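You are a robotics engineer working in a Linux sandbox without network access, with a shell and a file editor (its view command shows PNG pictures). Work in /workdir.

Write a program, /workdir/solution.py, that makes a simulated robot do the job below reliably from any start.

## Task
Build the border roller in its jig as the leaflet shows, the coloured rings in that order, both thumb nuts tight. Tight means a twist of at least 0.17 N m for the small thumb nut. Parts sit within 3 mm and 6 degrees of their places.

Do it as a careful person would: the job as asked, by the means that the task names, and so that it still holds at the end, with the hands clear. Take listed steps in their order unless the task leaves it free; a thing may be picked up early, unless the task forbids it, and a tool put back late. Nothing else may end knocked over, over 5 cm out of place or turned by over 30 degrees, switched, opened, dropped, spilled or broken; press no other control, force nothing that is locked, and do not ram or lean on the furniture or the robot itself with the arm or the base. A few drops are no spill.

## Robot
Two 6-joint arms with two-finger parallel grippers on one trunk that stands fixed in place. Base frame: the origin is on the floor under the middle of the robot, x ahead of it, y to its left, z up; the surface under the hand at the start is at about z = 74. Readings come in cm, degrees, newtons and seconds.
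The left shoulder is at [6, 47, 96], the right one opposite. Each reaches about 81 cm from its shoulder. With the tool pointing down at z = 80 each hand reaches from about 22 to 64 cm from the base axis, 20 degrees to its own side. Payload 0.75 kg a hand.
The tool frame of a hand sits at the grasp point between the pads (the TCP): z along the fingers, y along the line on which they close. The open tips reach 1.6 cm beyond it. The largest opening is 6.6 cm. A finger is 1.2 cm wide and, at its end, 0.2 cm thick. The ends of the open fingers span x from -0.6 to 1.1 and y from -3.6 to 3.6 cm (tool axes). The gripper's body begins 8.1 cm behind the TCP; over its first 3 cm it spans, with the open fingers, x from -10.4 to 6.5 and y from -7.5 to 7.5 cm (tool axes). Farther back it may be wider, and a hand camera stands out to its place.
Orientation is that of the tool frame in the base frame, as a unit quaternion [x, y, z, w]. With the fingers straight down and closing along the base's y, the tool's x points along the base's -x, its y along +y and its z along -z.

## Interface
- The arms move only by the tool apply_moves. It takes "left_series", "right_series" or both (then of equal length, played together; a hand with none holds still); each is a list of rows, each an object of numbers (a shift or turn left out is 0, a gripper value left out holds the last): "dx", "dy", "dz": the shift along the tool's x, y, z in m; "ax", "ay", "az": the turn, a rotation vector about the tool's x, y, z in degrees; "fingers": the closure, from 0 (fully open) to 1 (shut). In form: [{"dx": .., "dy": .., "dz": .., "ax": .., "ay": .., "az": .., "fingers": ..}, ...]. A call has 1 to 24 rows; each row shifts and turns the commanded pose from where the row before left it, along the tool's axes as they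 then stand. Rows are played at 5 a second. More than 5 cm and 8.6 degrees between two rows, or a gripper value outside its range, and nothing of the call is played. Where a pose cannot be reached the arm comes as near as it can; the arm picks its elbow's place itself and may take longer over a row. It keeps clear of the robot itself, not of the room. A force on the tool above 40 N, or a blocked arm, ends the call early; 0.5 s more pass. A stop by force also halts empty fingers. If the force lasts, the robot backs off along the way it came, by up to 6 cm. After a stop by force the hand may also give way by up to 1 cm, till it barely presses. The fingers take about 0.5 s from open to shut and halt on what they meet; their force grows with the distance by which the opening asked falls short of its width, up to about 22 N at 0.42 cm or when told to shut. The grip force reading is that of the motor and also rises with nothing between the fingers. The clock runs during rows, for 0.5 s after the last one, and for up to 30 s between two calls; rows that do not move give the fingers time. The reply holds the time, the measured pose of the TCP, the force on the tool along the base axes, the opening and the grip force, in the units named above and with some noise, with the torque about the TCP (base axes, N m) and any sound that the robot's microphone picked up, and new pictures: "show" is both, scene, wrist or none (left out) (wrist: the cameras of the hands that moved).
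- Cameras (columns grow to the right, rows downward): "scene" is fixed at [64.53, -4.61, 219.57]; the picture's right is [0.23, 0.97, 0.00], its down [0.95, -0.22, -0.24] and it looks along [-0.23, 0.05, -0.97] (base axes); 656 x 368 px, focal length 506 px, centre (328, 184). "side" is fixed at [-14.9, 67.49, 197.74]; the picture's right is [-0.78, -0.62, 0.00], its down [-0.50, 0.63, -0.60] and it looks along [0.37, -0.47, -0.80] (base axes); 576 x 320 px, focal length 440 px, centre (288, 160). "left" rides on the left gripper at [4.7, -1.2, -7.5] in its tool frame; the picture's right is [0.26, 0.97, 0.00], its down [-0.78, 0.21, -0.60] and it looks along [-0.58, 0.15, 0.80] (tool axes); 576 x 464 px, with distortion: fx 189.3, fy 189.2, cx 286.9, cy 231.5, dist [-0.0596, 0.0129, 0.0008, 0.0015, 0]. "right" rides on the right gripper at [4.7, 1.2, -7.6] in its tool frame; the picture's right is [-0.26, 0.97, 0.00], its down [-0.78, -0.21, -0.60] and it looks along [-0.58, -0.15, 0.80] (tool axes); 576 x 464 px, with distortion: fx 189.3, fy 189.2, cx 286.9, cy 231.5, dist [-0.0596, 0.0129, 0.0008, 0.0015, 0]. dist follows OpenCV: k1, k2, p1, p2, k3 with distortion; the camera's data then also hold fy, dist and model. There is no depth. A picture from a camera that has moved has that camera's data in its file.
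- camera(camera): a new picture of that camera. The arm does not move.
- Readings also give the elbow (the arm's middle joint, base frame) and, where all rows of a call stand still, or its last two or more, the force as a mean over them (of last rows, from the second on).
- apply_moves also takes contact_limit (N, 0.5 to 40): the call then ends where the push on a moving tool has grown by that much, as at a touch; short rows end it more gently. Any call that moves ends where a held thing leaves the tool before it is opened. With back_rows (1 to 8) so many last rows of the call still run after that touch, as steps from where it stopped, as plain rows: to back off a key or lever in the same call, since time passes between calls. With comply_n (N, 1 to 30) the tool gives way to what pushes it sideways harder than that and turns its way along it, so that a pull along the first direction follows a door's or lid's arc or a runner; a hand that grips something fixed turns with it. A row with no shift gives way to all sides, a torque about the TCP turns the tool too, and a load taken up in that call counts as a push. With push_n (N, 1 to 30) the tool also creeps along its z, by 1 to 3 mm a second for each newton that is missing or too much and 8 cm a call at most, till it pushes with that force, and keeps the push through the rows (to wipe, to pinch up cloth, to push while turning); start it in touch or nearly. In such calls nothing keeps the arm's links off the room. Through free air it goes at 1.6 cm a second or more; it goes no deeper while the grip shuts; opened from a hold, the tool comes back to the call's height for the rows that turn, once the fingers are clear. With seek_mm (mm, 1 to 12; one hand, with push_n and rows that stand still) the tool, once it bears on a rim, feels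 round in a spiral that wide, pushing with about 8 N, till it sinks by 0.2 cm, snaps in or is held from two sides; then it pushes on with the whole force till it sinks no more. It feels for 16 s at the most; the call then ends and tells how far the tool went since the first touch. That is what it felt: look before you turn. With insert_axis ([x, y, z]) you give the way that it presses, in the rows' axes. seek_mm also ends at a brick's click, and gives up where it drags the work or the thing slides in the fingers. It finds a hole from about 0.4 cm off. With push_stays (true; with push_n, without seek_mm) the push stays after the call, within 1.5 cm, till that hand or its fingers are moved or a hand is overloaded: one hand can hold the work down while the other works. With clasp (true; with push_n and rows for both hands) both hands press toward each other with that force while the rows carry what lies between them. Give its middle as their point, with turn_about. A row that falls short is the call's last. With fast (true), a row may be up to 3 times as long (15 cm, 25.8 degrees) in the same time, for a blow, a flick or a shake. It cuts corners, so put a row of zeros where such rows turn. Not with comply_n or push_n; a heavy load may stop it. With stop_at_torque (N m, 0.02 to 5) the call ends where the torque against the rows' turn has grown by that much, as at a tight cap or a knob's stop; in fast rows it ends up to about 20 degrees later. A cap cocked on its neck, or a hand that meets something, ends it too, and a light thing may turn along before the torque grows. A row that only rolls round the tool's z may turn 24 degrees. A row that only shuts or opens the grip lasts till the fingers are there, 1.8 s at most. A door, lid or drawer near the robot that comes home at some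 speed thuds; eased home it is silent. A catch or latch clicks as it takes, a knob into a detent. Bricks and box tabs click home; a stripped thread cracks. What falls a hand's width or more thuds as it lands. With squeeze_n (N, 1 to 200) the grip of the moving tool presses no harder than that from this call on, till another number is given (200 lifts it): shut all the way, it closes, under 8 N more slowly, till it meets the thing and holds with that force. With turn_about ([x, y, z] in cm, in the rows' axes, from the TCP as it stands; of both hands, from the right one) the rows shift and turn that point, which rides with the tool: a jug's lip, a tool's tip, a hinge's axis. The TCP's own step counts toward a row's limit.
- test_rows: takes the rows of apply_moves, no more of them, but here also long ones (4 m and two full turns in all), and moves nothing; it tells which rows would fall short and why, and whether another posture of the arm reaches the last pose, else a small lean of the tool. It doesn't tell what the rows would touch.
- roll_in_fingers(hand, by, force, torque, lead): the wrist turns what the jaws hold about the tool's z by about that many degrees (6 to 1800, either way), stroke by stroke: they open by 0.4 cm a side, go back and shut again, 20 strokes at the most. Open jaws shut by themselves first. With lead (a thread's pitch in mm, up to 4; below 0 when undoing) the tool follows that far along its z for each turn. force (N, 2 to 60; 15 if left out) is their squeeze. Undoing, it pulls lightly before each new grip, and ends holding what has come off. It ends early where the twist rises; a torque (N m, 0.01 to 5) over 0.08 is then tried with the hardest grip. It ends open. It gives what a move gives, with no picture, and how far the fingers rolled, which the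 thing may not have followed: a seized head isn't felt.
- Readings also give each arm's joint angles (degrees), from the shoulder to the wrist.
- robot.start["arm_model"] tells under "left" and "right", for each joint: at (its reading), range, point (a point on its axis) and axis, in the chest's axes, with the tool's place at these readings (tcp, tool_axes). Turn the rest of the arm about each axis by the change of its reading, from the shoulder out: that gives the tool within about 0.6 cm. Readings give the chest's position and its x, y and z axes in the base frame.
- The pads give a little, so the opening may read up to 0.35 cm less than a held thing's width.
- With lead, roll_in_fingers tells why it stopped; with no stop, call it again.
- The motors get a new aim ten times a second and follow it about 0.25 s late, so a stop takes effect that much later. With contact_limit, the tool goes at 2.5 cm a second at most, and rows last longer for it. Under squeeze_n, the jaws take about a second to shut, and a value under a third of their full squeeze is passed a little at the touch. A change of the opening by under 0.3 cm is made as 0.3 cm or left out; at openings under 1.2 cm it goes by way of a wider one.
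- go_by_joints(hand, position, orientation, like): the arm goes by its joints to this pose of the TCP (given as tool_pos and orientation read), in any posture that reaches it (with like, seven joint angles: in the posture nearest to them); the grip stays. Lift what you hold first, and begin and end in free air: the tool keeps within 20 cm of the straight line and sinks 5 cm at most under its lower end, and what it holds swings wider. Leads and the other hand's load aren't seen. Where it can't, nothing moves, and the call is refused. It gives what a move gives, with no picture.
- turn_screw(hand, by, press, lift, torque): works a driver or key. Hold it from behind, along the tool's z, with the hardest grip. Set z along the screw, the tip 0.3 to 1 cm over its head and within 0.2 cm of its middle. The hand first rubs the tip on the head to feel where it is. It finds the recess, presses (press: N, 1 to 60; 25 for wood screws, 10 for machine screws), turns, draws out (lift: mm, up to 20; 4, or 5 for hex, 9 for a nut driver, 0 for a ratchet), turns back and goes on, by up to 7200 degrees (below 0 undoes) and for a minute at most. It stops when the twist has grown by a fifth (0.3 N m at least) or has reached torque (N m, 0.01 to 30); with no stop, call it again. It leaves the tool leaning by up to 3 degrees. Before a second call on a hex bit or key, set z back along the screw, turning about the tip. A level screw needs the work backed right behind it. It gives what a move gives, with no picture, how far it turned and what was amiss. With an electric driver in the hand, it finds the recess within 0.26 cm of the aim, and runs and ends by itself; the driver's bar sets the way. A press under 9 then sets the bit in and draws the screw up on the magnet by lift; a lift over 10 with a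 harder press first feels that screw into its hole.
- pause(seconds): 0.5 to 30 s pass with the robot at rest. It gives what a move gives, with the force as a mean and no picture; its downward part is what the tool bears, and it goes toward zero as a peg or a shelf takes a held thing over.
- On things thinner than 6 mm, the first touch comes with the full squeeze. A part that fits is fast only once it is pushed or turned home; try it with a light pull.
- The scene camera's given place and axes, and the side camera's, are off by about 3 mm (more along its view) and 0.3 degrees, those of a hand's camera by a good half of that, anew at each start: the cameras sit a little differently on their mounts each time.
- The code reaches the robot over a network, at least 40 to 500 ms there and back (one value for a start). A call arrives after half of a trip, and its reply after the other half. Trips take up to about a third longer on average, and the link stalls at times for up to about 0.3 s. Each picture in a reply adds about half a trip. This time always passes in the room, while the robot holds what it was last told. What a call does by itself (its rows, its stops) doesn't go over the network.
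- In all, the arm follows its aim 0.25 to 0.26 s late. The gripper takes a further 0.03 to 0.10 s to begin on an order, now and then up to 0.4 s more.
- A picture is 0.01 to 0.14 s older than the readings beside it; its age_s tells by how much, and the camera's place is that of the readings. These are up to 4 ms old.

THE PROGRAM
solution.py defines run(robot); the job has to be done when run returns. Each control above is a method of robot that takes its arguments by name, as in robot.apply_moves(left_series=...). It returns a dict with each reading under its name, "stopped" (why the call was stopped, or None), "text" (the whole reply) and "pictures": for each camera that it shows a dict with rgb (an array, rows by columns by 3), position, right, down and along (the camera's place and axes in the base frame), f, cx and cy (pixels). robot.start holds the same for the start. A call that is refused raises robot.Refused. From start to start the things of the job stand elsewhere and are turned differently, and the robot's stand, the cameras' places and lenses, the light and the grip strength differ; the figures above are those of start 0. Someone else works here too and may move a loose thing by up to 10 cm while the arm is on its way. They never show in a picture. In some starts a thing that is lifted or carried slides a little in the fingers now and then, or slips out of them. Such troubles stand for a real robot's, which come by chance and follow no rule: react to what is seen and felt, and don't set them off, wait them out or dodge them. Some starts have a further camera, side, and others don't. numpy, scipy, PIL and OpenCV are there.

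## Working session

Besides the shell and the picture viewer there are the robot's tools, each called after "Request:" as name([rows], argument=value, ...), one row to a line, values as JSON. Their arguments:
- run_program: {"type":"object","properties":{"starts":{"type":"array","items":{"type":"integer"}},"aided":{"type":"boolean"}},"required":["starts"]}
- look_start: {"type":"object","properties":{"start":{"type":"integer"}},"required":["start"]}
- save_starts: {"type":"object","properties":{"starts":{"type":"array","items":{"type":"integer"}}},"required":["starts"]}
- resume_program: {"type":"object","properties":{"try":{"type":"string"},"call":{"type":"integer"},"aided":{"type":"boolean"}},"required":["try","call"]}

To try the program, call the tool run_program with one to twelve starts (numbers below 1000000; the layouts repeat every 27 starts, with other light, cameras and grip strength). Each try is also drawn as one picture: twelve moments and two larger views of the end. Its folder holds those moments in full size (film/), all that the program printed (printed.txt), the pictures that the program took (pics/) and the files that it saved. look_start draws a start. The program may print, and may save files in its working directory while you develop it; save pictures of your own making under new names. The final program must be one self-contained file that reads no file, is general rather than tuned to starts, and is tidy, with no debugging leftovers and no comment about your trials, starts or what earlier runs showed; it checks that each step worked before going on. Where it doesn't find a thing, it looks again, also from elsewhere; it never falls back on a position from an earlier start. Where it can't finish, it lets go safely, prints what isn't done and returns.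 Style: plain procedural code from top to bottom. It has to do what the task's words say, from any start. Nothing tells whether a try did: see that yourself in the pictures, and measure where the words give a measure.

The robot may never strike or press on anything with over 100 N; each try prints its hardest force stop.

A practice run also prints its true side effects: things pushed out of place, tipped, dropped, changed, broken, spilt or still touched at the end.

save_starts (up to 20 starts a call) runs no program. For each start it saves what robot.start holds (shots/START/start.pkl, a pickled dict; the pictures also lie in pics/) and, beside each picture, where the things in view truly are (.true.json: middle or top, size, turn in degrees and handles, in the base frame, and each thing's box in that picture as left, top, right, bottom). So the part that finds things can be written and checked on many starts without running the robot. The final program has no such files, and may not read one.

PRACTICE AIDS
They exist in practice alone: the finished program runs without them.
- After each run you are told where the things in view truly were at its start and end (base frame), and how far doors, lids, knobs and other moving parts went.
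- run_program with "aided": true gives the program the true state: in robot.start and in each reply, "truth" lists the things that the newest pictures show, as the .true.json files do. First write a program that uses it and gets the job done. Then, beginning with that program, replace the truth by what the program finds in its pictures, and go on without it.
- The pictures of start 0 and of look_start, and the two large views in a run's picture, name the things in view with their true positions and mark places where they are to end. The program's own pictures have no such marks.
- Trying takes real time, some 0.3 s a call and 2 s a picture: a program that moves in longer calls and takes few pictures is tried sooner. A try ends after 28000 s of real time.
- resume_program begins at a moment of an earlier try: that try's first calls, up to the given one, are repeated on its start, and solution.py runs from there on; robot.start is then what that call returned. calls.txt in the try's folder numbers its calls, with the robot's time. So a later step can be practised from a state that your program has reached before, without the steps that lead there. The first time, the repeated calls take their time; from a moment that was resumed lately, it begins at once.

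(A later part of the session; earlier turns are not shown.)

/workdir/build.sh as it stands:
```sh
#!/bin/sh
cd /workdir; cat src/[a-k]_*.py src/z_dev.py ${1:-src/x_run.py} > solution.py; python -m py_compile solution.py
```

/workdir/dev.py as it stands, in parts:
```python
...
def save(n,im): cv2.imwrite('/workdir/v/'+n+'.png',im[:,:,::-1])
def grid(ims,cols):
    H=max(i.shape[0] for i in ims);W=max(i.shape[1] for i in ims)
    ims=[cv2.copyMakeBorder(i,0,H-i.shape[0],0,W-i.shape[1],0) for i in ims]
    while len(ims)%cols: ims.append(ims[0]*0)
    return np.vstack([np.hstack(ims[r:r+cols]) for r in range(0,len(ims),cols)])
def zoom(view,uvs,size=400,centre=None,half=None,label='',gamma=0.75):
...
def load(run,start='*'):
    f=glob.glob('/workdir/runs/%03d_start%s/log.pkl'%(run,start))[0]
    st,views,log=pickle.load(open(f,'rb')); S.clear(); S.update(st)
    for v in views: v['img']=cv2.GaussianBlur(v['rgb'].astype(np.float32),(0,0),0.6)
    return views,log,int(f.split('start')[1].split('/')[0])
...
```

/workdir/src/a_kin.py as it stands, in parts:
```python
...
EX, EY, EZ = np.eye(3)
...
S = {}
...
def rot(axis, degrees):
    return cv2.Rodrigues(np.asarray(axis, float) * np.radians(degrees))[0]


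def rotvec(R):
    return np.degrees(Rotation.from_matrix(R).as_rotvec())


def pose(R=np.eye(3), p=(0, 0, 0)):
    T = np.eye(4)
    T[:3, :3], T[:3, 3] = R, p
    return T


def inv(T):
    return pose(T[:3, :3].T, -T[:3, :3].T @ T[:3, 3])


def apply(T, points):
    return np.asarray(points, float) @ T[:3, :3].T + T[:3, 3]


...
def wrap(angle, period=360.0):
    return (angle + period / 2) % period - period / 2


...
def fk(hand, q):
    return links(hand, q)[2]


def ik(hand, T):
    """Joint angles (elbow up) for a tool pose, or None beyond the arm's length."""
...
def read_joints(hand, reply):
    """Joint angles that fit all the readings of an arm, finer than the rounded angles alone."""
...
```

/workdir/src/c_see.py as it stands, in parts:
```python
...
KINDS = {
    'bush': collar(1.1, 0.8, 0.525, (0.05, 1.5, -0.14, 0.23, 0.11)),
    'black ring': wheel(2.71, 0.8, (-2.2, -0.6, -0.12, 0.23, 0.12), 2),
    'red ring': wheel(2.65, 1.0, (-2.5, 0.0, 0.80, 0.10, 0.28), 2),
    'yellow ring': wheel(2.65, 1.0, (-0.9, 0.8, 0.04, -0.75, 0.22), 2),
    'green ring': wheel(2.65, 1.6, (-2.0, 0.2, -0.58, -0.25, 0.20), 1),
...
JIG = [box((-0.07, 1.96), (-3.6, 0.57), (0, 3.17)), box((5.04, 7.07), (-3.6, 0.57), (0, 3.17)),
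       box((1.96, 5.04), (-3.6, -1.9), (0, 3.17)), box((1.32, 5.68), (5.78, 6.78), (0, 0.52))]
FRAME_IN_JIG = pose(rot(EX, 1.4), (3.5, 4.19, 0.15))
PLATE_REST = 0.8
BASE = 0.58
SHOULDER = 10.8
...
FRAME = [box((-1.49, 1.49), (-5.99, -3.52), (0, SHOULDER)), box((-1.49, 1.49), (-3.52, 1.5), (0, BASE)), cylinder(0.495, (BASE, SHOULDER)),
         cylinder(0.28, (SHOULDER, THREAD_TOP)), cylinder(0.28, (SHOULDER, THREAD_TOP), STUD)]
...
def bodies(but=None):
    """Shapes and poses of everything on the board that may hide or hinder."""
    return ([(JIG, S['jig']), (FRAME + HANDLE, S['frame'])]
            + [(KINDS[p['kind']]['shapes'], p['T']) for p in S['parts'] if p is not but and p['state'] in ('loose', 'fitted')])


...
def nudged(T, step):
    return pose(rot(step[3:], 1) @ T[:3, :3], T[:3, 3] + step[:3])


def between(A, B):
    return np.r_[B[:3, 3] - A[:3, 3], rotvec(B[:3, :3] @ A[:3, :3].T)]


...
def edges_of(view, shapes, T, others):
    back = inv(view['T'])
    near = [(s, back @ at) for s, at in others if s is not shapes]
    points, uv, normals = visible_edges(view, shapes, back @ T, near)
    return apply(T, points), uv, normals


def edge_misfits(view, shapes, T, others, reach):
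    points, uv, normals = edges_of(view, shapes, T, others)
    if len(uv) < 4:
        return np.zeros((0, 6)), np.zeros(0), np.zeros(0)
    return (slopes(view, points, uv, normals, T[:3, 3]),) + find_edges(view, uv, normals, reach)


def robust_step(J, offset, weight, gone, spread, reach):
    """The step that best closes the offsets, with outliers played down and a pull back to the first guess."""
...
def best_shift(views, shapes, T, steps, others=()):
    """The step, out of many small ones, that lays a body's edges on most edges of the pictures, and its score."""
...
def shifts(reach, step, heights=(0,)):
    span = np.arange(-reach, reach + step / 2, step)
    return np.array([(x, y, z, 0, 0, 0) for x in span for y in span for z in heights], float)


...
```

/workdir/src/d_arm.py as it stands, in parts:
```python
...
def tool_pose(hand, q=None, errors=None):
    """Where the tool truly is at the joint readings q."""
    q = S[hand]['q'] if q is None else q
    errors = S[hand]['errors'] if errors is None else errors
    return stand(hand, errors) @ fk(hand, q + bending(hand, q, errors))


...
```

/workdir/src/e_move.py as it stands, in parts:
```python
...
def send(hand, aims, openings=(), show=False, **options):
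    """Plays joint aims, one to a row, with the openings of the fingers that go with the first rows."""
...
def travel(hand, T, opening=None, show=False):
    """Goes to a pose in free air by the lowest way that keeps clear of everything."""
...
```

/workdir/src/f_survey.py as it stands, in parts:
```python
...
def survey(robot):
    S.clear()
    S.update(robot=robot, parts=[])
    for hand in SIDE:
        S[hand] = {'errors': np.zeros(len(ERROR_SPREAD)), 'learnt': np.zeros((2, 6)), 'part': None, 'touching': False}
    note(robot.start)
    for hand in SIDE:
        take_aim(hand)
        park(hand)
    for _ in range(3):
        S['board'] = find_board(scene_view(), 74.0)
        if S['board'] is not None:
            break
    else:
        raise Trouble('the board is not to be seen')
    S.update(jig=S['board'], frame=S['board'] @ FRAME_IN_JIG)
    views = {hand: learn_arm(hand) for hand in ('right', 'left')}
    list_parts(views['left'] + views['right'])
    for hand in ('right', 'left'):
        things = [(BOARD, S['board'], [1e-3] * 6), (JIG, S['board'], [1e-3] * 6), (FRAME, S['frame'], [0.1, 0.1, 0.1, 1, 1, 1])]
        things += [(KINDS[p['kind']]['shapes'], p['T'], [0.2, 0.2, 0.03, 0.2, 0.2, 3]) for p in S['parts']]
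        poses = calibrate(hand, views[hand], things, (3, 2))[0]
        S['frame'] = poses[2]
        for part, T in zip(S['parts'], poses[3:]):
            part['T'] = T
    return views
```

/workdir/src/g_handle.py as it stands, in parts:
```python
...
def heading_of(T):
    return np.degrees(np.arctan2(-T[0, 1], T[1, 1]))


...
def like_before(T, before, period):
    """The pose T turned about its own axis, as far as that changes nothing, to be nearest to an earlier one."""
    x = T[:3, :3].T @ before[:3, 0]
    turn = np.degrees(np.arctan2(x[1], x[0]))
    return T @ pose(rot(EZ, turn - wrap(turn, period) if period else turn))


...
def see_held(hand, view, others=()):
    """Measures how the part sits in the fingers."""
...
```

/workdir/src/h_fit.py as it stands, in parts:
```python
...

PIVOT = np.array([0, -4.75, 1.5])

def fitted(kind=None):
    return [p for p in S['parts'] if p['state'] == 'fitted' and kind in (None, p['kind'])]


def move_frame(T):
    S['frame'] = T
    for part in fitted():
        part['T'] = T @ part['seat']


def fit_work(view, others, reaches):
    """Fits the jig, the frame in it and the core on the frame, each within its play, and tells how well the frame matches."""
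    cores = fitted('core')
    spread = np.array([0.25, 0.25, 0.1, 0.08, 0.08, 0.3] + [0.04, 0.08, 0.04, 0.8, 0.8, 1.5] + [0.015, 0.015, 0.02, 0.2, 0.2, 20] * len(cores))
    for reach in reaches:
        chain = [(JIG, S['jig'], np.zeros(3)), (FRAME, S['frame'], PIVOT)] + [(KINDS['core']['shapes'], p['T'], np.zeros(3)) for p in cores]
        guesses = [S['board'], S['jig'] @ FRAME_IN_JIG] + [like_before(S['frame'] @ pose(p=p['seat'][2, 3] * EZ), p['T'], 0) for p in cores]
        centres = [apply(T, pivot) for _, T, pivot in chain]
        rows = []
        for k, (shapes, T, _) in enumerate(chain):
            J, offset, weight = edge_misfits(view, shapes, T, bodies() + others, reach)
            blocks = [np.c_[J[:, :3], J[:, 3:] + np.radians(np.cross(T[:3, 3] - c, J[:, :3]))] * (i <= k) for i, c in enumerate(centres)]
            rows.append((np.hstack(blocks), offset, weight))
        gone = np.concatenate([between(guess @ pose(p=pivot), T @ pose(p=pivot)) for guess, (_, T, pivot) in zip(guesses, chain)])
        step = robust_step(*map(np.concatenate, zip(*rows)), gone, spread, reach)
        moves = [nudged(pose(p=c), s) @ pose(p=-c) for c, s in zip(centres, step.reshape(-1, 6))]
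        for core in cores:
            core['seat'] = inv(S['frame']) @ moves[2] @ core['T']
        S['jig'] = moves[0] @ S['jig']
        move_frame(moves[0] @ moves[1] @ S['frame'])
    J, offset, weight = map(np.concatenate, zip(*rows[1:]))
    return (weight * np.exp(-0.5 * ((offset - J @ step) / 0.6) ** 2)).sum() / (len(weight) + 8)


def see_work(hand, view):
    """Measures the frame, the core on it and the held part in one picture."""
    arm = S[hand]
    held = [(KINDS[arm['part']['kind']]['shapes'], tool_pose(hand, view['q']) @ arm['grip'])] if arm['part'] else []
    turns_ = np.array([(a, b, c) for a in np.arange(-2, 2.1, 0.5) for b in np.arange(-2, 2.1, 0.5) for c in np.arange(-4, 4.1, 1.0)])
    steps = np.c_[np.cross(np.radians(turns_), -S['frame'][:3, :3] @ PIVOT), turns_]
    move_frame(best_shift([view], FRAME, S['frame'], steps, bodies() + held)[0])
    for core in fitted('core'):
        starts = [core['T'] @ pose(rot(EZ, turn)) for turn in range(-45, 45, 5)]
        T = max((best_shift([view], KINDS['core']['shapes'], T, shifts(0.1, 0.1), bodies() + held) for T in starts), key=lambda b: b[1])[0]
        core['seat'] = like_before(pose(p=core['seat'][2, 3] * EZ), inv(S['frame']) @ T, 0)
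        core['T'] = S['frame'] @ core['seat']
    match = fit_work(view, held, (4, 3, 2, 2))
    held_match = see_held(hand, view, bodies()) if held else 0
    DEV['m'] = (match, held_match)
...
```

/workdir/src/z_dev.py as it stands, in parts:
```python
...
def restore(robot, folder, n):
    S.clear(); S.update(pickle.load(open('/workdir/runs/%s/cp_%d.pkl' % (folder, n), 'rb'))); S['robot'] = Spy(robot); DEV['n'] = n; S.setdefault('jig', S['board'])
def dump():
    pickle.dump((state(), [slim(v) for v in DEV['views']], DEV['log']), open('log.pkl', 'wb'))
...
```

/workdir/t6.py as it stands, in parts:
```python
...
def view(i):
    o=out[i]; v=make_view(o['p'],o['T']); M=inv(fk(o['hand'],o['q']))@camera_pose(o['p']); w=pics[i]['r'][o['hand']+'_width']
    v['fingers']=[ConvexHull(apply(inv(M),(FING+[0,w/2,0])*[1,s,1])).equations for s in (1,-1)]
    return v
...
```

```bash
cd /workdir && cat > t20.py <<'E'
exec(open('dev.py').read())
V,log,s=load(int(sys.argv[1]))
hand='left'
a,b=int(sys.argv[2]),int(sys.argv[3])
# reconstruct aims backwards from a view state
v0=[v for v in V if v['n']<=a][-1]
aim=v0['S'][hand]['aim']; T=fk(hand,aim); q=v0['q']
for n,name,kw,r in log:
    if n<=v0['n'] or n>b: continue
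    for row in kw.get(hand+'_series',[]):
        T=T@pose(rot([row['ax'],row['ay'],row['az']],1),np.array([row['dx'],row['dy'],row['dz']])*100)
    na=ik(hand,T); nq=read_joints(hand,r)
    print(n,len(kw.get(hand+'_series',[])),'daim',na-aim,'dq',nq-q,'q-aim',nq-na)
    aim,q=na,nq
print(q)
E
python t20.py 14 69 102
```

```text
70 1 daim [ 0.02 -0.    0.   -0.   -0.    0.  ] dq [ 0.   -0.05  0.08  0.01 -0.05  0.01] q-aim [ 0.19  2.33  0.18 -0.4   0.41  0.54]
71 1 daim [-0. -0.  0.  0.  0. -0.] dq [-0.   -0.02  0.01  0.01  0.01  0.  ] q-aim [ 0.19  2.31  0.2  -0.39  0.42  0.54]
72 2 daim [-0.   0.  -0.9 -0.  -0.   0. ] dq [-0.03 -0.04 -0.31  0.26  0.02 -0.2 ] q-aim [ 0.16  2.26  0.79 -0.13  0.44  0.33]
73 2 daim [-0.07 -0.    0.96  0.    0.   -0.  ] dq [-0.08 -0.11  0.47  0.06 -0.39 -0.  ] q-aim [ 0.16  2.15  0.3  -0.07  0.05  0.33]
74 1 daim [-0.03 -0.    0.29 -0.   -0.    0.  ] dq [-0.12 -0.    0.24  0.16 -0.04 -0.3 ] q-aim [0.06 2.15 0.24 0.09 0.   0.03]
75 8 daim [ 0.01  3.01  1.43  0.08 -2.42 -0.2 ] dq [-0.03  1.14  1.9  -0.12 -2.57 -0.22] q-aim [ 0.02  0.27  0.71 -0.11 -0.14  0.02]
76 2 daim [-0.05  0.21 -0.58 -0.    0.    0.  ] dq [-0.03  0.43 -0.33 -0.01  0.5   0.01] q-aim [ 0.04  0.49  0.97 -0.12  0.35  0.02]
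77 1 daim [ 0.    0.28 -0.5  -0.   -0.    0.  ] dq [ 0.02  0.04 -0.02  0.13 -0.66 -0.1 ] q-aim [ 0.06  0.25  1.44  0.01 -0.3  -0.08]
78 2 daim [-0.03 -2.04  1.22 -0.    0.    0.  ] dq [ 0.   -0.02  0.12  0.09  0.23 -0.08] q-aim [ 0.09  2.27  0.34  0.11 -0.07 -0.16]
79 2 daim [-0.02  1.89 -0.87  0.    0.   -0.  ] dq [-0.05  0.08 -0.   -0.19 -0.07  0.4 ] q-aim [ 0.07  0.46  1.21 -0.08 -0.14  0.24]
80 1 daim [ 0.    0.    0.04 -0.    0.    0.  ] dq [-0.01  0.06 -0.1   0.01  0.13  0.01] q-aim [ 0.06  0.52  1.07 -0.07 -0.01  0.25]
81 1 daim [ 0.   -0.   -0.12  0.   -0.   -0.  ] dq [-0.    0.02 -0.09 -0.    0.09  0.  ] q-aim [ 0.06  0.54  1.1  -0.07  0.07  0.25]
82 5 daim [-0.    0.56  0.    0.   -0.   -0.  ] dq [-0.04  0.32 -0.02  0.   -0.51 -0.02] q-aim [ 0.02  0.29  1.07 -0.07 -0.44  0.23]
83 6 daim [-0.   -2.44  0.    0.   -0.   -0.  ] dq [ 0.01 -0.41 -0.68  0.19  0.81 -0.2 ] q-aim [0.03 2.32 0.4  0.12 0.38 0.03]
84 2 daim [ 0.27  2.94 -2.38 -0.38  2.8  -0.  ] dq [ 0.07  0.96 -1.36 -0.46  2.15 -0.21] q-aim [-0.17  0.34  1.41  0.04 -0.27 -0.18]
85 1 daim [ 0.    0.    0.08 -0.    0.    0.  ] dq [ 0.05  0.03 -0.05 -0.01  0.02  0.01] q-aim [-0.12  0.36  1.29  0.03 -0.25 -0.17]
86 1 daim [-0.   -0.   -0.02  0.    0.   -0.  ] dq [ 0.01  0.02 -0.02  0.    0.    0.  ] q-aim [-0.11  0.38  1.29  0.03 -0.25 -0.17]
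87 1 daim [ 0. -0. -0. -0. -0.  0.] dq [ 0.01  0.03 -0.04 -0.04  0.01  0.01] q-aim [-0.1   0.41  1.25 -0.01 -0.25 -0.17]
88 1 daim [ 0.   -0.   -0.01 -0.   -0.    0.  ] dq [ 0.01  0.01 -0.    0.   -0.01  0.  ] q-aim [-0.1   0.42  1.27 -0.   -0.26 -0.16]
89 1 daim [-0.   -0.    0.01  0.   -0.   -0.  ] dq [0. 0. 0. 0. 0. 0.] q-aim [-0.1   0.42  1.26 -0.   -0.26 -0.16]
90 5 daim [ 0.    0.48  0.   -0.   -0.    0.  ] dq [-0.03  0.46 -0.38 -0.02  0.35 -0.01] q-aim [-0.13  0.4   0.88 -0.02  0.08 -0.18]
91 6 daim [-0.   -2.39 -0.    0.   -0.   -0.  ] dq [ 0.02 -0.43 -0.11  0.11 -0.01  0.01] q-aim [-0.11  2.35  0.77  0.08  0.08 -0.17]
92 2 daim [ 0.    0.    0.48 -0.    0.    0.  ] dq [-0.01 -0.22  0.31 -0.2  -0.28  0.09] q-aim [-0.11  2.13  0.6  -0.12 -0.21 -0.07]
93 2 daim [ 0.05  1.82  0.22  0.   -0.   -0.  ] dq [0.04 0.02 0.19 0.02 0.05 0.1 ] q-aim [-0.13  0.32  0.57 -0.1  -0.16  0.03]
94 2 daim [-0.    0.05 -0.77  0.    0.   -0.  ] dq [ 0.11  0.35 -0.39  0.02  0.34  0.01] q-aim [-0.02  0.62  0.95 -0.08  0.18  0.04]
95 2 daim [-0.12  0.   -0.3   0.    0.   -0.  ] dq [-0.02 -0.   -0.05  0.11 -0.43 -0.1 ] q-aim [ 0.08  0.61  1.19  0.04 -0.25 -0.06]
96 2 daim [-0.03 -1.83  1.05  0.   -0.   -0.  ] dq [-0.01 -0.01  0.01  0.08  0.5  -0.11] q-aim [ 0.1   2.43  0.15  0.12  0.25 -0.17]
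97 2 daim [-0.02  0.   -1.1   0.    0.   -0.  ] dq [-0.   -0.31  0.18 -0.   -0.46 -0.01] q-aim [ 0.12  2.12  1.43  0.11 -0.22 -0.18]
98 6 daim [ 0.    2.43 -0.   -0.    0.    0.  ] dq [-0.08  0.74 -0.46 -0.    0.49  0.11] q-aim [ 0.04  0.43  0.97  0.11  0.27 -0.08]
99 6 daim [-0.   -2.27 -0.    0.    0.   -0.  ] dq [ 0.03 -0.23 -0.17 -0.11  0.19  0.02] q-aim [ 0.07  2.47  0.8   0.    0.46 -0.06]
100 2 daim [-0.02  0.07  0.62  0.   -0.   -0.  ] dq [-0.04 -0.13  0.09  0.21 -0.44 -0.19] q-aim [ 0.04  2.27  0.27  0.21  0.02 -0.26]
101 1 daim [-0.06 -0.22  0.41 -0.   -0.    0.  ] dq [-0.13 -0.2   0.63  0.07 -0.09 -0.12] q-aim [-0.02  2.28  0.49  0.28 -0.07 -0.38]
102 6 daim [ 0.    2.34 -0.   -0.    0.    0.  ] dq [-0.01  0.34  0.34 -0.57 -0.19  0.51] q-aim [-0.04  0.28  0.83 -0.29 -0.26  0.13]
[45.15 39.14 62.7   1.5  51.59 -7.89]
```

```bash
cd /workdir && cat > ov.py <<'E'
exec(open('dev.py').read())
# ov.py run start size half n... : overlay of see_work fit
DEV={}
V,log,s=load(int(sys.argv[1]),sys.argv[2]); size,half=int(sys.argv[3]),int(sys.argv[4])
ims=[]
for n in sys.argv[5:]:
    plain=n.endswith('p'); n=int(n.rstrip('p'))
    v=[v for v in V if v['n']==n][0]; S.clear(); S.update(pickle.loads(pickle.dumps(v['S']))); hand=v['hand']
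    see_work(hand,v); arm=S[hand]
    held=[(KINDS[arm['part']['kind']]['shapes'],arm['part']['T'])] if arm['part'] else []
    uvs=[edges_of(v,FRAME,S['frame'],bodies()+held)[1]]+[edges_of(v,s_,T,bodies()+held)[1] for s_,T in held]+[np.concatenate([edges_of(v,KINDS[p['kind']]['shapes'],p['T'],bodies()+held)[1] for p in fitted()]+[np.zeros((0,2))])]
    ims.append(zoom(v,[] if plain else uvs,size,np.array([287,175.]),half,n))
save('a',grid(ims,min(len(ims),1600//size)))
E
python ov.py 14 6 520 130 154p 154 181p 181 91p 91
```

```text
(no output)
```

View /workdir/v/a.png

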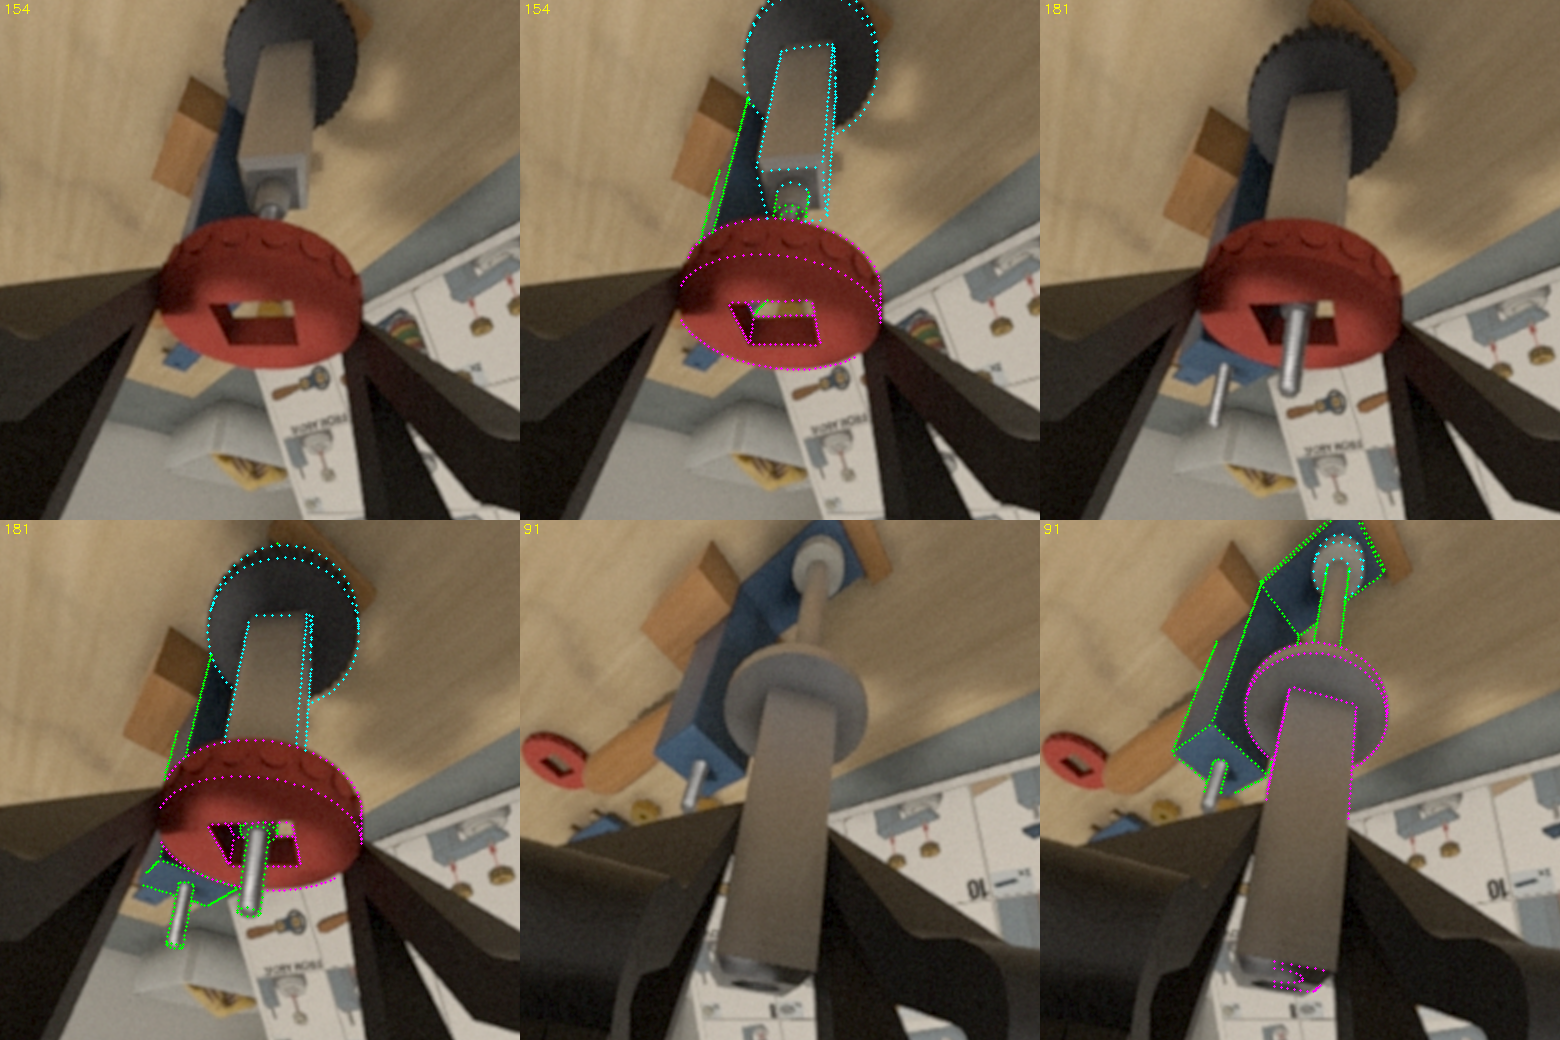

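```bash
cd /workdir && cat > src/x_run.py <<'E'
def run(robot):
    restore(robot, '014_start6', 147)
    hand='left'; arm=S[hand]
    T=S['frame']@pose(rot(EZ,-45-heading_of(inv(arm['grip']))),(0,0,16))@inv(arm['grip'])
    travel(hand,T)
    def ramp(j,d,n):
        a,q=arm['aim'].copy(),arm['q'].copy(); t=np.arange(1,n+1)/n
        send(hand,[a+d*np.eye(6)[j]*s for s in t*t*(3-2*t)])
        print(j,d,n,'dq',arm['q']-q,'off',arm['q']-arm['aim'])
    for n in (3,10,24):
        for d in (-2.4,2.4,-2.4,2.4): ramp(1,d,n)
    for n in (2,10):
        for d in (-1.5,1.5,-1.5,1.5): ramp(2,d,n)
    for d in (0.2,0.2,0.2,0.1,0.1): ramp(2,d,5)
    for n in (1,8):
        for d in (0.3,-0.3,0.3,0.05,0.05): ramp(0,d,n)
    for d in (0.3,0.3,0.1,0.1,0.1,0.1): ramp(1,d,5)
    dump()
E
./build.sh
```

```text
(no output)
```

Request:
resume_program(try="014_start6", call=147)

```text
start 6: the program ran to its end; ended at 373 s after 43 calls; force stops 0; side effects: br ring5 is still touched; picture: runs/015_start6/film.png
truly, at the start (base frame, cm): white bush middle [33.8, 5.0, 75.3], turned -169.0 degrees; square core middle [57.6, 11.3, 79.1], turned -177.0 degrees; black bar ring middle [46.8, 34.2, 75.3], turned -174.0 degrees; red dot ring middle [48.4, -20.5, 75.4], turned -13.0 degrees; yellow diamond ring middle [30.7, 21.4, 75.4], turned 145.0 degrees; green leaf ring middle [35.1, -38.7, 75.7], turned 67.0 degrees; yellow diamond ring middle [57.4, 23.2, 75.4], turned -62.0 degrees; red dot ring middle [44.5, 12.5, 75.4], turned -25.0 degrees; black bar ring middle [34.2, -14.0, 75.3], turned 143.0 degrees; end disc middle [44.2, -34.3, 75.3], turned 133.0 degrees; white bush middle [34.2, -1.9, 75.3], turned -163.0 degrees; blue side plate middle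 [55.5, -26.5, 76.0], turned -90.0 degrees; small thumb nut middle [59.0, -14.1, 75.6], turned 48.0 degrees; small thumb nut middle [55.9, -19.2, 75.6], turned 88.0 degrees; blue roller frame middle [49.5, -4.6, 81.4], turned -90.0 degrees; roller work board middle [46.0, -1.0, 76.0], turned -90.0 degrees
truly, at the end (base frame, cm): white bush middle [33.8, 5.0, 75.3], turned -170.0 degrees; square core middle [49.4, 3.3, 80.5], turned -141.0 degrees; black bar ring middle [49.3, 3.3, 77.1], turned 39.0 degrees; red dot ring middle [48.4, -20.5, 75.4], turned -13.0 degrees; yellow diamond ring middle [30.7, 21.4, 75.4], turned 145.0 degrees; green leaf ring middle [35.1, -38.7, 75.7], turned 67.0 degrees; yellow diamond ring middle [57.4, 23.2, 75.4], turned -62.0 degrees; red dot ring middle [48.2, 3.2, 89.5], turned -111.0 degrees; black bar ring middle [34.2, -14.0, 75.3], turned 143.0 degrees; end disc middle [44.2, -34.3, 75.3], turned 133.0 degrees; blue side plate middle [55.5, -26.5, 76.0], turned -90.0 degrees; small thumb nut middle [59.0, -14.1, 75.6], turned 48.0 degrees; small thumb nut middle [55.9, -19.2, 75.6], turned 88.0 degrees; blue roller frame middle [49.5, -4.4, 81.5], turned -90.0 degrees; roller work board middle [46.0, -1.0, 76.0], turned -90.0 degrees; border roller leaflet middle [75.5, -5.9, 87.3], turned -96.0 degrees
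0.11  0.47  0.43  0.14  0.01 -0.1 ]
2 -1.5 2 dq [-0.    0.   -0.58 -0.11  0.   -0.02] off [ 0.11  0.47  1.36  0.04  0.01 -0.12]
2 1.5 2 dq [-0.01 -0.01  0.8  -0.4  -0.09  0.32] off [ 0.1   0.46  0.66 -0.36 -0.08  0.2 ]
2 -1.5 10 dq [-0.01  0.04 -0.75  0.09  0.1   0.08] off [ 0.08  0.51  1.41 -0.27  0.02  0.28]
2 1.5 10 dq [ 0.02  0.05  0.68  0.01 -0.19 -0.01] off [ 0.1   0.55  0.6  -0.25 -0.17  0.27]
2 -1.5 10 dq [-0.01 -0.01 -0.61  0.1   0.22  0.  ] off [ 0.1   0.54  1.49 -0.15  0.05  0.27]
2 1.5 10 dq [-0.    0.04  0.63 -0.01 -0.27  0.01] off [ 0.09  0.58  0.62 -0.16 -0.22  0.28]
2 0.2 5 dq [ 0.02  0.05  0.12 -0.02  0.24  0.02] off [ 0.11  0.63  0.53 -0.18  0.02  0.3 ]
2 0.2 5 dq [-0.01 -0.01  0.27 -0.03 -0.11 -0.02] off [ 0.1   0.62  0.6  -0.2  -0.09  0.28]
2 0.2 5 dq [0.01 0.   0.41 0.01 0.21 0.01] off [ 0.11  0.62  0.8  -0.19  0.11  0.29]
2 0.1 5 dq [ 0.    0.05 -0.06  0.    0.05 -0.  ] off [ 0.11  0.67  0.64 -0.19  0.16  0.29]
2 0.1 5 dq [ 0.    0.    0.1   0.01 -0.21  0.  ] off [ 0.12  0.67  0.63 -0.18 -0.05  0.29]
0 0.3 1 dq [ 0.07  0.02  0.    0.01 -0.02  0.11] off [-0.12  0.69  0.64 -0.17 -0.07  0.4 ]
0 -0.3 1 dq [-0.05 -0.02  0.05 -0.   -0.02 -0.21] off [ 0.13  0.67  0.69 -0.17 -0.08  0.19]
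0 0.3 1 dq [ 0.1   0.02 -0.   -0.08  0.02  0.29] off [-0.07  0.69  0.68 -0.24 -0.07  0.48]
0 0.05 1 dq [ 0.11 -0.02  0.04 -0.03 -0.02  0.18] off [-0.01  0.67  0.72 -0.28 -0.08  0.66]
0 0.05 1 dq [ 0.02  0.    0.14  0.33 -0.27 -0.67] off [-0.03  0.67  0.86  0.05 -0.36 -0.  ]
0 0.3 8 dq [ 0.26 -0.    0.07 -0.1  -0.02  0.31] off [-0.08  0.67  0.93 -0.05 -0.37  0.31]
0 -0.3 8 dq [-0.1   0.05 -0.02  0.02  0.01 -0.21] off [ 0.12  0.72  0.92 -0.03 -0.36  0.1 ]
0 0.3 8 dq [-0.02 -0.01  0.07 -0.03 -0.03  0.09] off [-0.2   0.71  0.99 -0.06 -0.38  0.18]
0 0.05 8 dq [ 0.16 -0.04  0.04 -0.01  0.02  0.21] off [-0.09  0.67  1.02 -0.07 -0.37  0.39]
0 0.05 8 dq [ 0.1   0.02  0.04 -0.07  0.    0.11] off [-0.05  0.69  1.06 -0.13 -0.37  0.5 ]
1 0.3 5 dq [ 0.01  0.04 -0.05 -0.03  0.31 -0.2 ] off [-0.04  0.43  1.01 -0.17 -0.06  0.3 ]
1 0.3 5 dq [ 0.02  0.28  0.02  0.01  0.01 -0.02] off [-0.02  0.4   1.03 -0.16 -0.04  0.28]
1 0.1 5 dq [ 0.01  0.01 -0.01  0.   -0.01  0.  ] off [-0.01  0.31  1.03 -0.16 -0.05  0.28]
1 0.1 5 dq [ 0.01  0.04 -0.02 -0.04 -0.02  0.01] off [-0.    0.24  1.   -0.19 -0.08  0.29]
1 0.1 5 dq [ 0.    0.07  0.04 -0.01 -0.2   0.08] off [ 0.    0.21  1.04 -0.21 -0.27  0.37]
1 0.1 5 dq [ 0.    0.13  0.   -0.   -0.09  0.  ] off [ 0.    0.24  1.05 -0.21 -0.37  0.37]
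```

```bash
cd /workdir && head -16 runs/015_start6/printed.txt
```

```text
1 -2.4 3 dq [-0.02 -0.43 -0.02  0.07 -0.07 -0.18] off [ 0.15  2.03  0.6  -0.07  0.03  0.19]
1 2.4 3 dq [-0.01  0.67  0.13  0.01 -0.08 -0.18] off [ 0.14  0.3   0.74 -0.06 -0.05  0.  ]
1 -2.4 3 dq [-0.   -0.69 -0.01 -0.22  0.19  0.47] off [ 0.13  2.01  0.72 -0.28  0.14  0.47]
1 2.4 3 dq [-0.    0.51  0.06 -0.   -0.19  0.01] off [ 0.13  0.12  0.79 -0.28 -0.05  0.49]
1 -2.4 10 dq [-0.01 -0.34 -0.06  0.17  0.27 -0.1 ] off [ 0.12  2.18  0.73 -0.12  0.22  0.38]
1 2.4 10 dq [-0.01  0.34  0.32 -0.17 -0.39 -0.  ] off [ 0.1   0.12  1.05 -0.29 -0.17  0.38]
1 -2.4 10 dq [ 0.02 -0.5  -0.07 -0.16  0.27  0.01] off [ 0.13  2.03  0.98 -0.45  0.11  0.39]
1 2.4 10 dq [ 0.02  0.6   0.05  0.18 -0.26 -0.  ] off [ 0.14  0.23  1.03 -0.27 -0.15  0.39]
1 -2.4 24 dq [ 0.   -0.75 -0.11  0.11 -0.19  0.01] off [ 0.15  1.89  0.92 -0.16 -0.34  0.4 ]
1 2.4 24 dq [-0.03  0.77  0.06 -0.01  0.35 -0.02] off [ 0.12  0.25  0.97 -0.17  0.01  0.38]
1 -2.4 24 dq [ 0.01 -0.48 -0.2  -0.04  0.14 -0.1 ] off [ 0.12  2.17  0.77 -0.21  0.15  0.28]
1 2.4 24 dq [-0.    0.31  0.21  0.16 -0.35 -0.11] off [ 0.12  0.08  0.98 -0.06 -0.2   0.17]
2 -1.5 2 dq [-0.03  0.36 -1.53  0.19  0.53 -0.2 ] off [ 0.09  0.44  0.95  0.13  0.33 -0.02]
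2 1.5 2 dq [ 0.02  0.03  0.98  0.01 -0.32 -0.07] off [ 0.11  0.47  0.43  0.14  0.01 -0.1 ]
2 -1.5 2 dq [-0.    0.   -0.58 -0.11  0.   -0.02] off [ 0.11  0.47  1.36  0.04  0.01 -0.12]
2 1.5 2 dq [-0.01 -0.01  0.8  -0.4  -0.09  0.32] off [ 0.1   0.46  0.66 -0.36 -0.08  0.2 ]
```

```bash
cd /workdir && python - <<'E'
p='src/h_fit.py'; s=open(p).read()
i=s.index('def fit_work'); 
s=s[:i]+'''def fit_work(view, others, reaches):
    """Fits the jig, the frame in it and the core on the frame, each within its play, and tells how well they match."""
    cores = fitted('core')
    resting_tilt = 0.0 if cores else 1.2
    spread = np.array([0.25, 0.25, 0.1, 0.08, 0.08, 0.3] + [0.04, 0.08, 0.015, 0.3 if cores else 0.6, 0.25, 1.5] + [0.012, 0.012, 0.005, 0.1, 0.1, 20] * len(cores))
    for reach in reaches:
        chain = [([(JIG, S['jig'])], S['jig']), ([(FRAME, S['frame'])], S['frame'] @ PIVOT)]
        chain += [([(KINDS[p['kind']]['shapes'], p['T']) for p in fitted() if KINDS[p['kind']]['period'] == 90], core['T']) for core in cores]
        guesses = [S['board'], S['jig'] @ FRAME_IN_JIG @ PIVOT @ pose(rot(EX, resting_tilt))]
        guesses += [like_before(S['frame'] @ pose(p=CORE_FOOT * EZ), core['T'], 0) for core in cores]
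        rows = []
        for k, (things, _) in enumerate(chain):
            for shapes, T in things:
                J, offset, weight = edge_misfits(view, shapes, T, bodies() + others, reach)
                blocks = [np.c_[J[:, :3], J[:, 3:] + np.radians(np.cross((T - at)[:3, 3], J[:, :3]))] * (i <= k) for i, (_, at) in enumerate(chain)]
                rows.append((np.hstack(blocks), offset, weight * (0.3 if shapes[0]['half'][0] > 2.5 else 1)))
        J, offset, weight = map(np.concatenate, zip(*rows))
        step = robust_step(J, offset, weight, np.concatenate([between(guess, at) for guess, (_, at) in zip(guesses, chain)]), spread, reach)
        moves = [nudged(at, s) @ inv(at) for (_, at), s in zip(chain, step.reshape(-1, 6))]
        for core in cores:
            move_core(inv(S['frame']) @ moves[2] @ core['T'])
        S['jig'] = moves[0] @ S['jig']
        move_frame(moves[0] @ moves[1] @ S['frame'])
    return (weight * np.exp(-0.5 * ((offset - J @ step) / 0.6) ** 2)).sum() / (len(weight) + 8)


def see_work(hand, view):
    """Measures the frame, the core on it and the held part in one picture."""
    arm = S[hand]
    held = [(KINDS[arm['part']['kind']]['shapes'], tool_pose(hand, view['q']) @ arm['grip'])] if arm['part'] else []
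    for core in fitted('core'):
        turns_ = [core['seat'] @ pose(rot(EZ, turn)) for turn in range(-45, 45, 5)]
        move_core(max(turns_, key=lambda T: best_shift([view], KINDS['core']['shapes'], S['frame'] @ T, shifts(0.2, 0.1), bodies() + held)[1]))
    match = fit_work(view, held, (6, 4, 3, 2, 2))
    held_match = see_held(hand, view, bodies()) if held else 0
    DEV['m'] = (match, held_match)
    return match
'''
s=s.replace("PIVOT = np.array([0, -4.75, 1.5])","PIVOT = pose(p=(0, -5.5, 1.0))\nCORE_FOOT = BASE + KINDS['bush']['height']")
s=s.replace('''def fit_work''','''def move_core(seat):
    """Puts the core, with the rings on it, at a pose in the frame."""
    change = seat @ inv(fitted('core')[0]['seat'])
    for part in fitted():
        if KINDS[part['kind']]['period'] == 90:
            part['seat'] = change @ part['seat']
    move_frame(S['frame'])


def fit_work''')
open(p,'w').write(s)
p='src/c_see.py'; s=open(p).read()
s=s.replace("FRAME_IN_JIG = pose(rot(EX, 1.4), (3.5, 4.19, 0.15))","FRAME_IN_JIG = pose(p=(3.5, 4.2, 0.0))")
open(p,'w').write(s)
p='src/f_survey.py'; s=open(p).read()
s=s.replace("frame=S['board'] @ FRAME_IN_JIG)","frame=S['board'] @ FRAME_IN_JIG @ pose(rot(EX, 1.4), 0.14 * EZ))")
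open(p,'w').write(s)
E
cat > t21.py <<'E'
exec(open('dev.py').read())
DEV={}
V,log,s=load(int(sys.argv[1]))
for v in V:
    S.clear(); S.update(pickle.loads(pickle.dumps(v['S']))); hand=v['hand']
    tool=tool_pose(hand,v['q']); loc=apply(inv(S['frame']),tool[:3,3])
    if np.linalg.norm(loc[:2])>3 or not int(sys.argv[2])<=v['n']<=int(sys.argv[3]): continue
    see_work(hand,v); B=inv(S['board']); h=rot(EZ,45)
    top=apply(B@S['frame'],[0,0,SHOULDER])-[3.5,4.2,SHOULDER]; line=''
    for c in fitted('core'):
        T=B@c['T']; line='core top %s yaw %.1f'%(h@(apply(T,[0,0,8.5])-[3.5,4.2,9.88]),wrap(np.degrees(np.arctan2(T[1,0],T[0,0])),90))
    print(v['n'],'z %.1f'%loc[2],'m %.2f'%DEV['m'][0],'jig',between(S['board'],S['jig'])[:3],'rot',rotvec((inv(S['jig'])@S['frame'])[:3,:3]),'top',h@top,line)
E
python t21.py 14 0 200
```

```text
29 z 17.6 m 0.54 jig [-0.02  0.02  0.03] rot [ 1.41  0.07 -0.23] top [ 0.2  -0.18  0.16] 
35 z 15.7 m 0.54 jig [-0.03  0.01  0.03] rot [ 1.37  0.02 -0.29] top [ 0.18 -0.19  0.16] 
41 z 13.3 m 0.52 jig [-0.04  0.02  0.04] rot [1.42 0.13 0.05] top [ 0.19 -0.18  0.18] 
48 z 12.2 m 0.53 jig [-0.03  0.03  0.06] rot [0.91 0.43 0.38] top [ 0.06 -0.06  0.15] 
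49 z 5.1 m 0.56 jig [-0.04  0.07  0.11] rot [ 1.33 -0.3  -0.45] top [ 0.08 -0.2   0.25] 
51 z 16.3 m 0.54 jig [-0.03  0.    0.05] rot [ 1.79  0.01 -0.1 ] top [ 0.23 -0.24  0.22] 
63 z 20.1 m 0.49 jig [-0.04  0.03  0.02] rot [ 1.6  -0.02  0.19] top [ 0.16 -0.24  0.17] 
69 z 19.3 m 0.50 jig [-0.02  0.01  0.05] rot [1.47 0.03 0.63] top [ 0.16 -0.24  0.19] 
75 z 17.2 m 0.48 jig [-0.02  0.01 -0.01] rot [1.84 0.01 0.31] top [ 0.23 -0.25  0.16] 
82 z 16.6 m 0.46 jig [-0.01  0.01  0.02] rot [1.59 0.04 0.55] top [ 0.18 -0.23  0.17] 
83 z 17.4 m 0.49 jig [-0.04  0.02  0.03] rot [1.71 0.06 0.62] top [ 0.15 -0.25  0.19] 
90 z 16.6 m 0.50 jig [-0.03  0.01  0.01] rot [0.29 0.13 1.03] top [-0.09 -0.04  0.04] 
91 z 17.3 m 0.47 jig [-0.04 -0.01 -0.  ] rot [1.65 0.06 0.9 ] top [ 0.16 -0.3   0.15] 
98 z 16.7 m 0.49 jig [-0.03  0.    0.01] rot [0.74 0.12 1.24] top [-0.04 -0.13  0.07] 
99 z 17.1 m 0.47 jig [-0.03 -0.01 -0.03] rot [1.38 0.09 1.08] top [ 0.12 -0.26  0.1 ] 
102 z 16.4 m 0.49 jig [-0.04  0.01 -0.04] rot [0.44 0.06 1.02] top [-0.1  -0.07  0.  ] 
103 z 7.9 m 0.45 jig [-0.01  0.02 -0.01] rot [ 1.46 -0.39  1.51] top [-0.09 -0.21  0.12] 
105 z 20.4 m 0.54 jig [-0.02  0.01  0.02] rot [-0.32 -0.21  0.57] top [-0.12 -0.05 -0.02] core top [-0.12 -0.07 -0.02] yaw 38.5
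119 z 16.3 m 0.58 jig [-0.05  0.    0.02] rot [-0.64 -0.04  0.51] top [-0.15 -0.02 -0.05] core top [-0.16 -0.04 -0.05] yaw 38.8
125 z 15.7 m 0.59 jig [-0.05 -0.01 -0.01] rot [-0.51 -0.08  0.65] top [-0.14 -0.05 -0.06] core top [-0.16 -0.06 -0.06] yaw 38.2
127 z 12.3 m 0.56 jig [-0.05  0.01  0.04] rot [-0.46  0.13  0.41] top [-0.12 -0.02 -0.01] core top [-0.12 -0.04 -0.01] yaw 38.3
134 z 11.8 m 0.55 jig [-0.04  0.01  0.03] rot [-0.22  0.13  0.48] top [-0.09 -0.04 -0.  ] core top [-0.1  -0.05 -0.  ] yaw 38.7
135 z 5.4 m 0.61 jig [-0.04 -0.06 -0.04] rot [-1.39 -0.39  0.49] top [-0.21 -0.02 -0.2 ] core top [-0.2  -0.04 -0.21] yaw 39.3
137 z 16.2 m 0.56 jig [-0.06  0.    0.03] rot [0.07 0.13 0.44] top [-0.13 -0.05  0.04] core top [-0.14 -0.05  0.04] yaw 38.9
149 z 16.1 m 0.53 jig [-0.04 -0.01  0.01] rot [-0.61  0.    0.83] top [-0.23  0.02 -0.06] core top [-0.23  0.02 -0.06] yaw 39.7
154 z 15.8 m 0.50 jig [-0.06  0.03  0.09] rot [0.47 0.29 0.59] top [-0.06 -0.08  0.14] core top [-0.07 -0.06  0.14] yaw 39.7
159 z 12.5 m 0.48 jig [-0.04  0.02  0.02] rot [-0.01  0.1   0.5 ] top [-0.15 -0.02  0.01] core top [-0.16 -0.03  0.01] yaw 39.4
166 z 11.9 m 0.49 jig [-0.05 -0.01  0.04] rot [-0.12  0.17  0.67] top [-0.14 -0.03  0.03] core top [-0.15 -0.03  0.03] yaw 39.5
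167 z 12.0 m 0.47 jig [-0.03  0.    0.03] rot [-0.04  0.21  0.57] top [-0.12 -0.02  0.03] core top [-0.13 -0.03  0.03] yaw 41.4
169 z 11.7 m 0.46 jig [-0.04  0.01  0.03] rot [0.05 0.15 0.59] top [-0.16 -0.03  0.03] core top [-0.17 -0.03  0.03] yaw 41.3
170 z 12.1 m 0.43 jig [-0.03 -0.01 -0.  ] rot [-0.51  0.03  0.97] top [-0.22 -0.   -0.06] core top [-0.22 -0.01 -0.06] yaw 43.5
177 z 11.9 m 0.44 jig [-0.02  0.    0.01] rot [0.04 0.24 0.61] top [-0.11 -0.01  0.02] core top [-0.12 -0.02  0.02] yaw 44.7
178 z 12.4 m 0.45 jig [-0.05 -0.06  0.03] rot [-0.26  0.08  0.58] top [-0.15 -0.06  0.01] core top [-0.16 -0.09  0.01] yaw -44.6
180 z 11.9 m 0.42 jig [-0.06  0.02  0.04] rot [-0.01  0.15  0.96] top [-0.19 -0.02  0.04] core top [-0.2  -0.04  0.04] yaw 43.2
181 z 12.4 m 0.42 jig [-0.06  0.03  0.06] rot [-0.41  0.02  1.13] top [-0.24 -0.02  0.02] core top [-0.24 -0.03  0.02] yaw 44.9
186 z 11.6 m 0.42 jig [-0.05  0.02  0.04] rot [-0.05  0.16  0.72] top [-0.15 -0.03  0.03] core top [-0.17 -0.05  0.03] yaw -44.8
187 z 5.1 m 0.54 jig [-0.01 -0.01  0.01] rot [-0.73 -0.21  1.07] top [-0.26  0.03 -0.06] core top [-0.25 -0.01 -0.07] yaw -43.7
189 z 16.4 m 0.42 jig [-0.04  0.    0.02] rot [0.39 0.05 1.67] top [-0.17 -0.12  0.06] core top [-0.18 -0.08  0.06] yaw -43.4
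```

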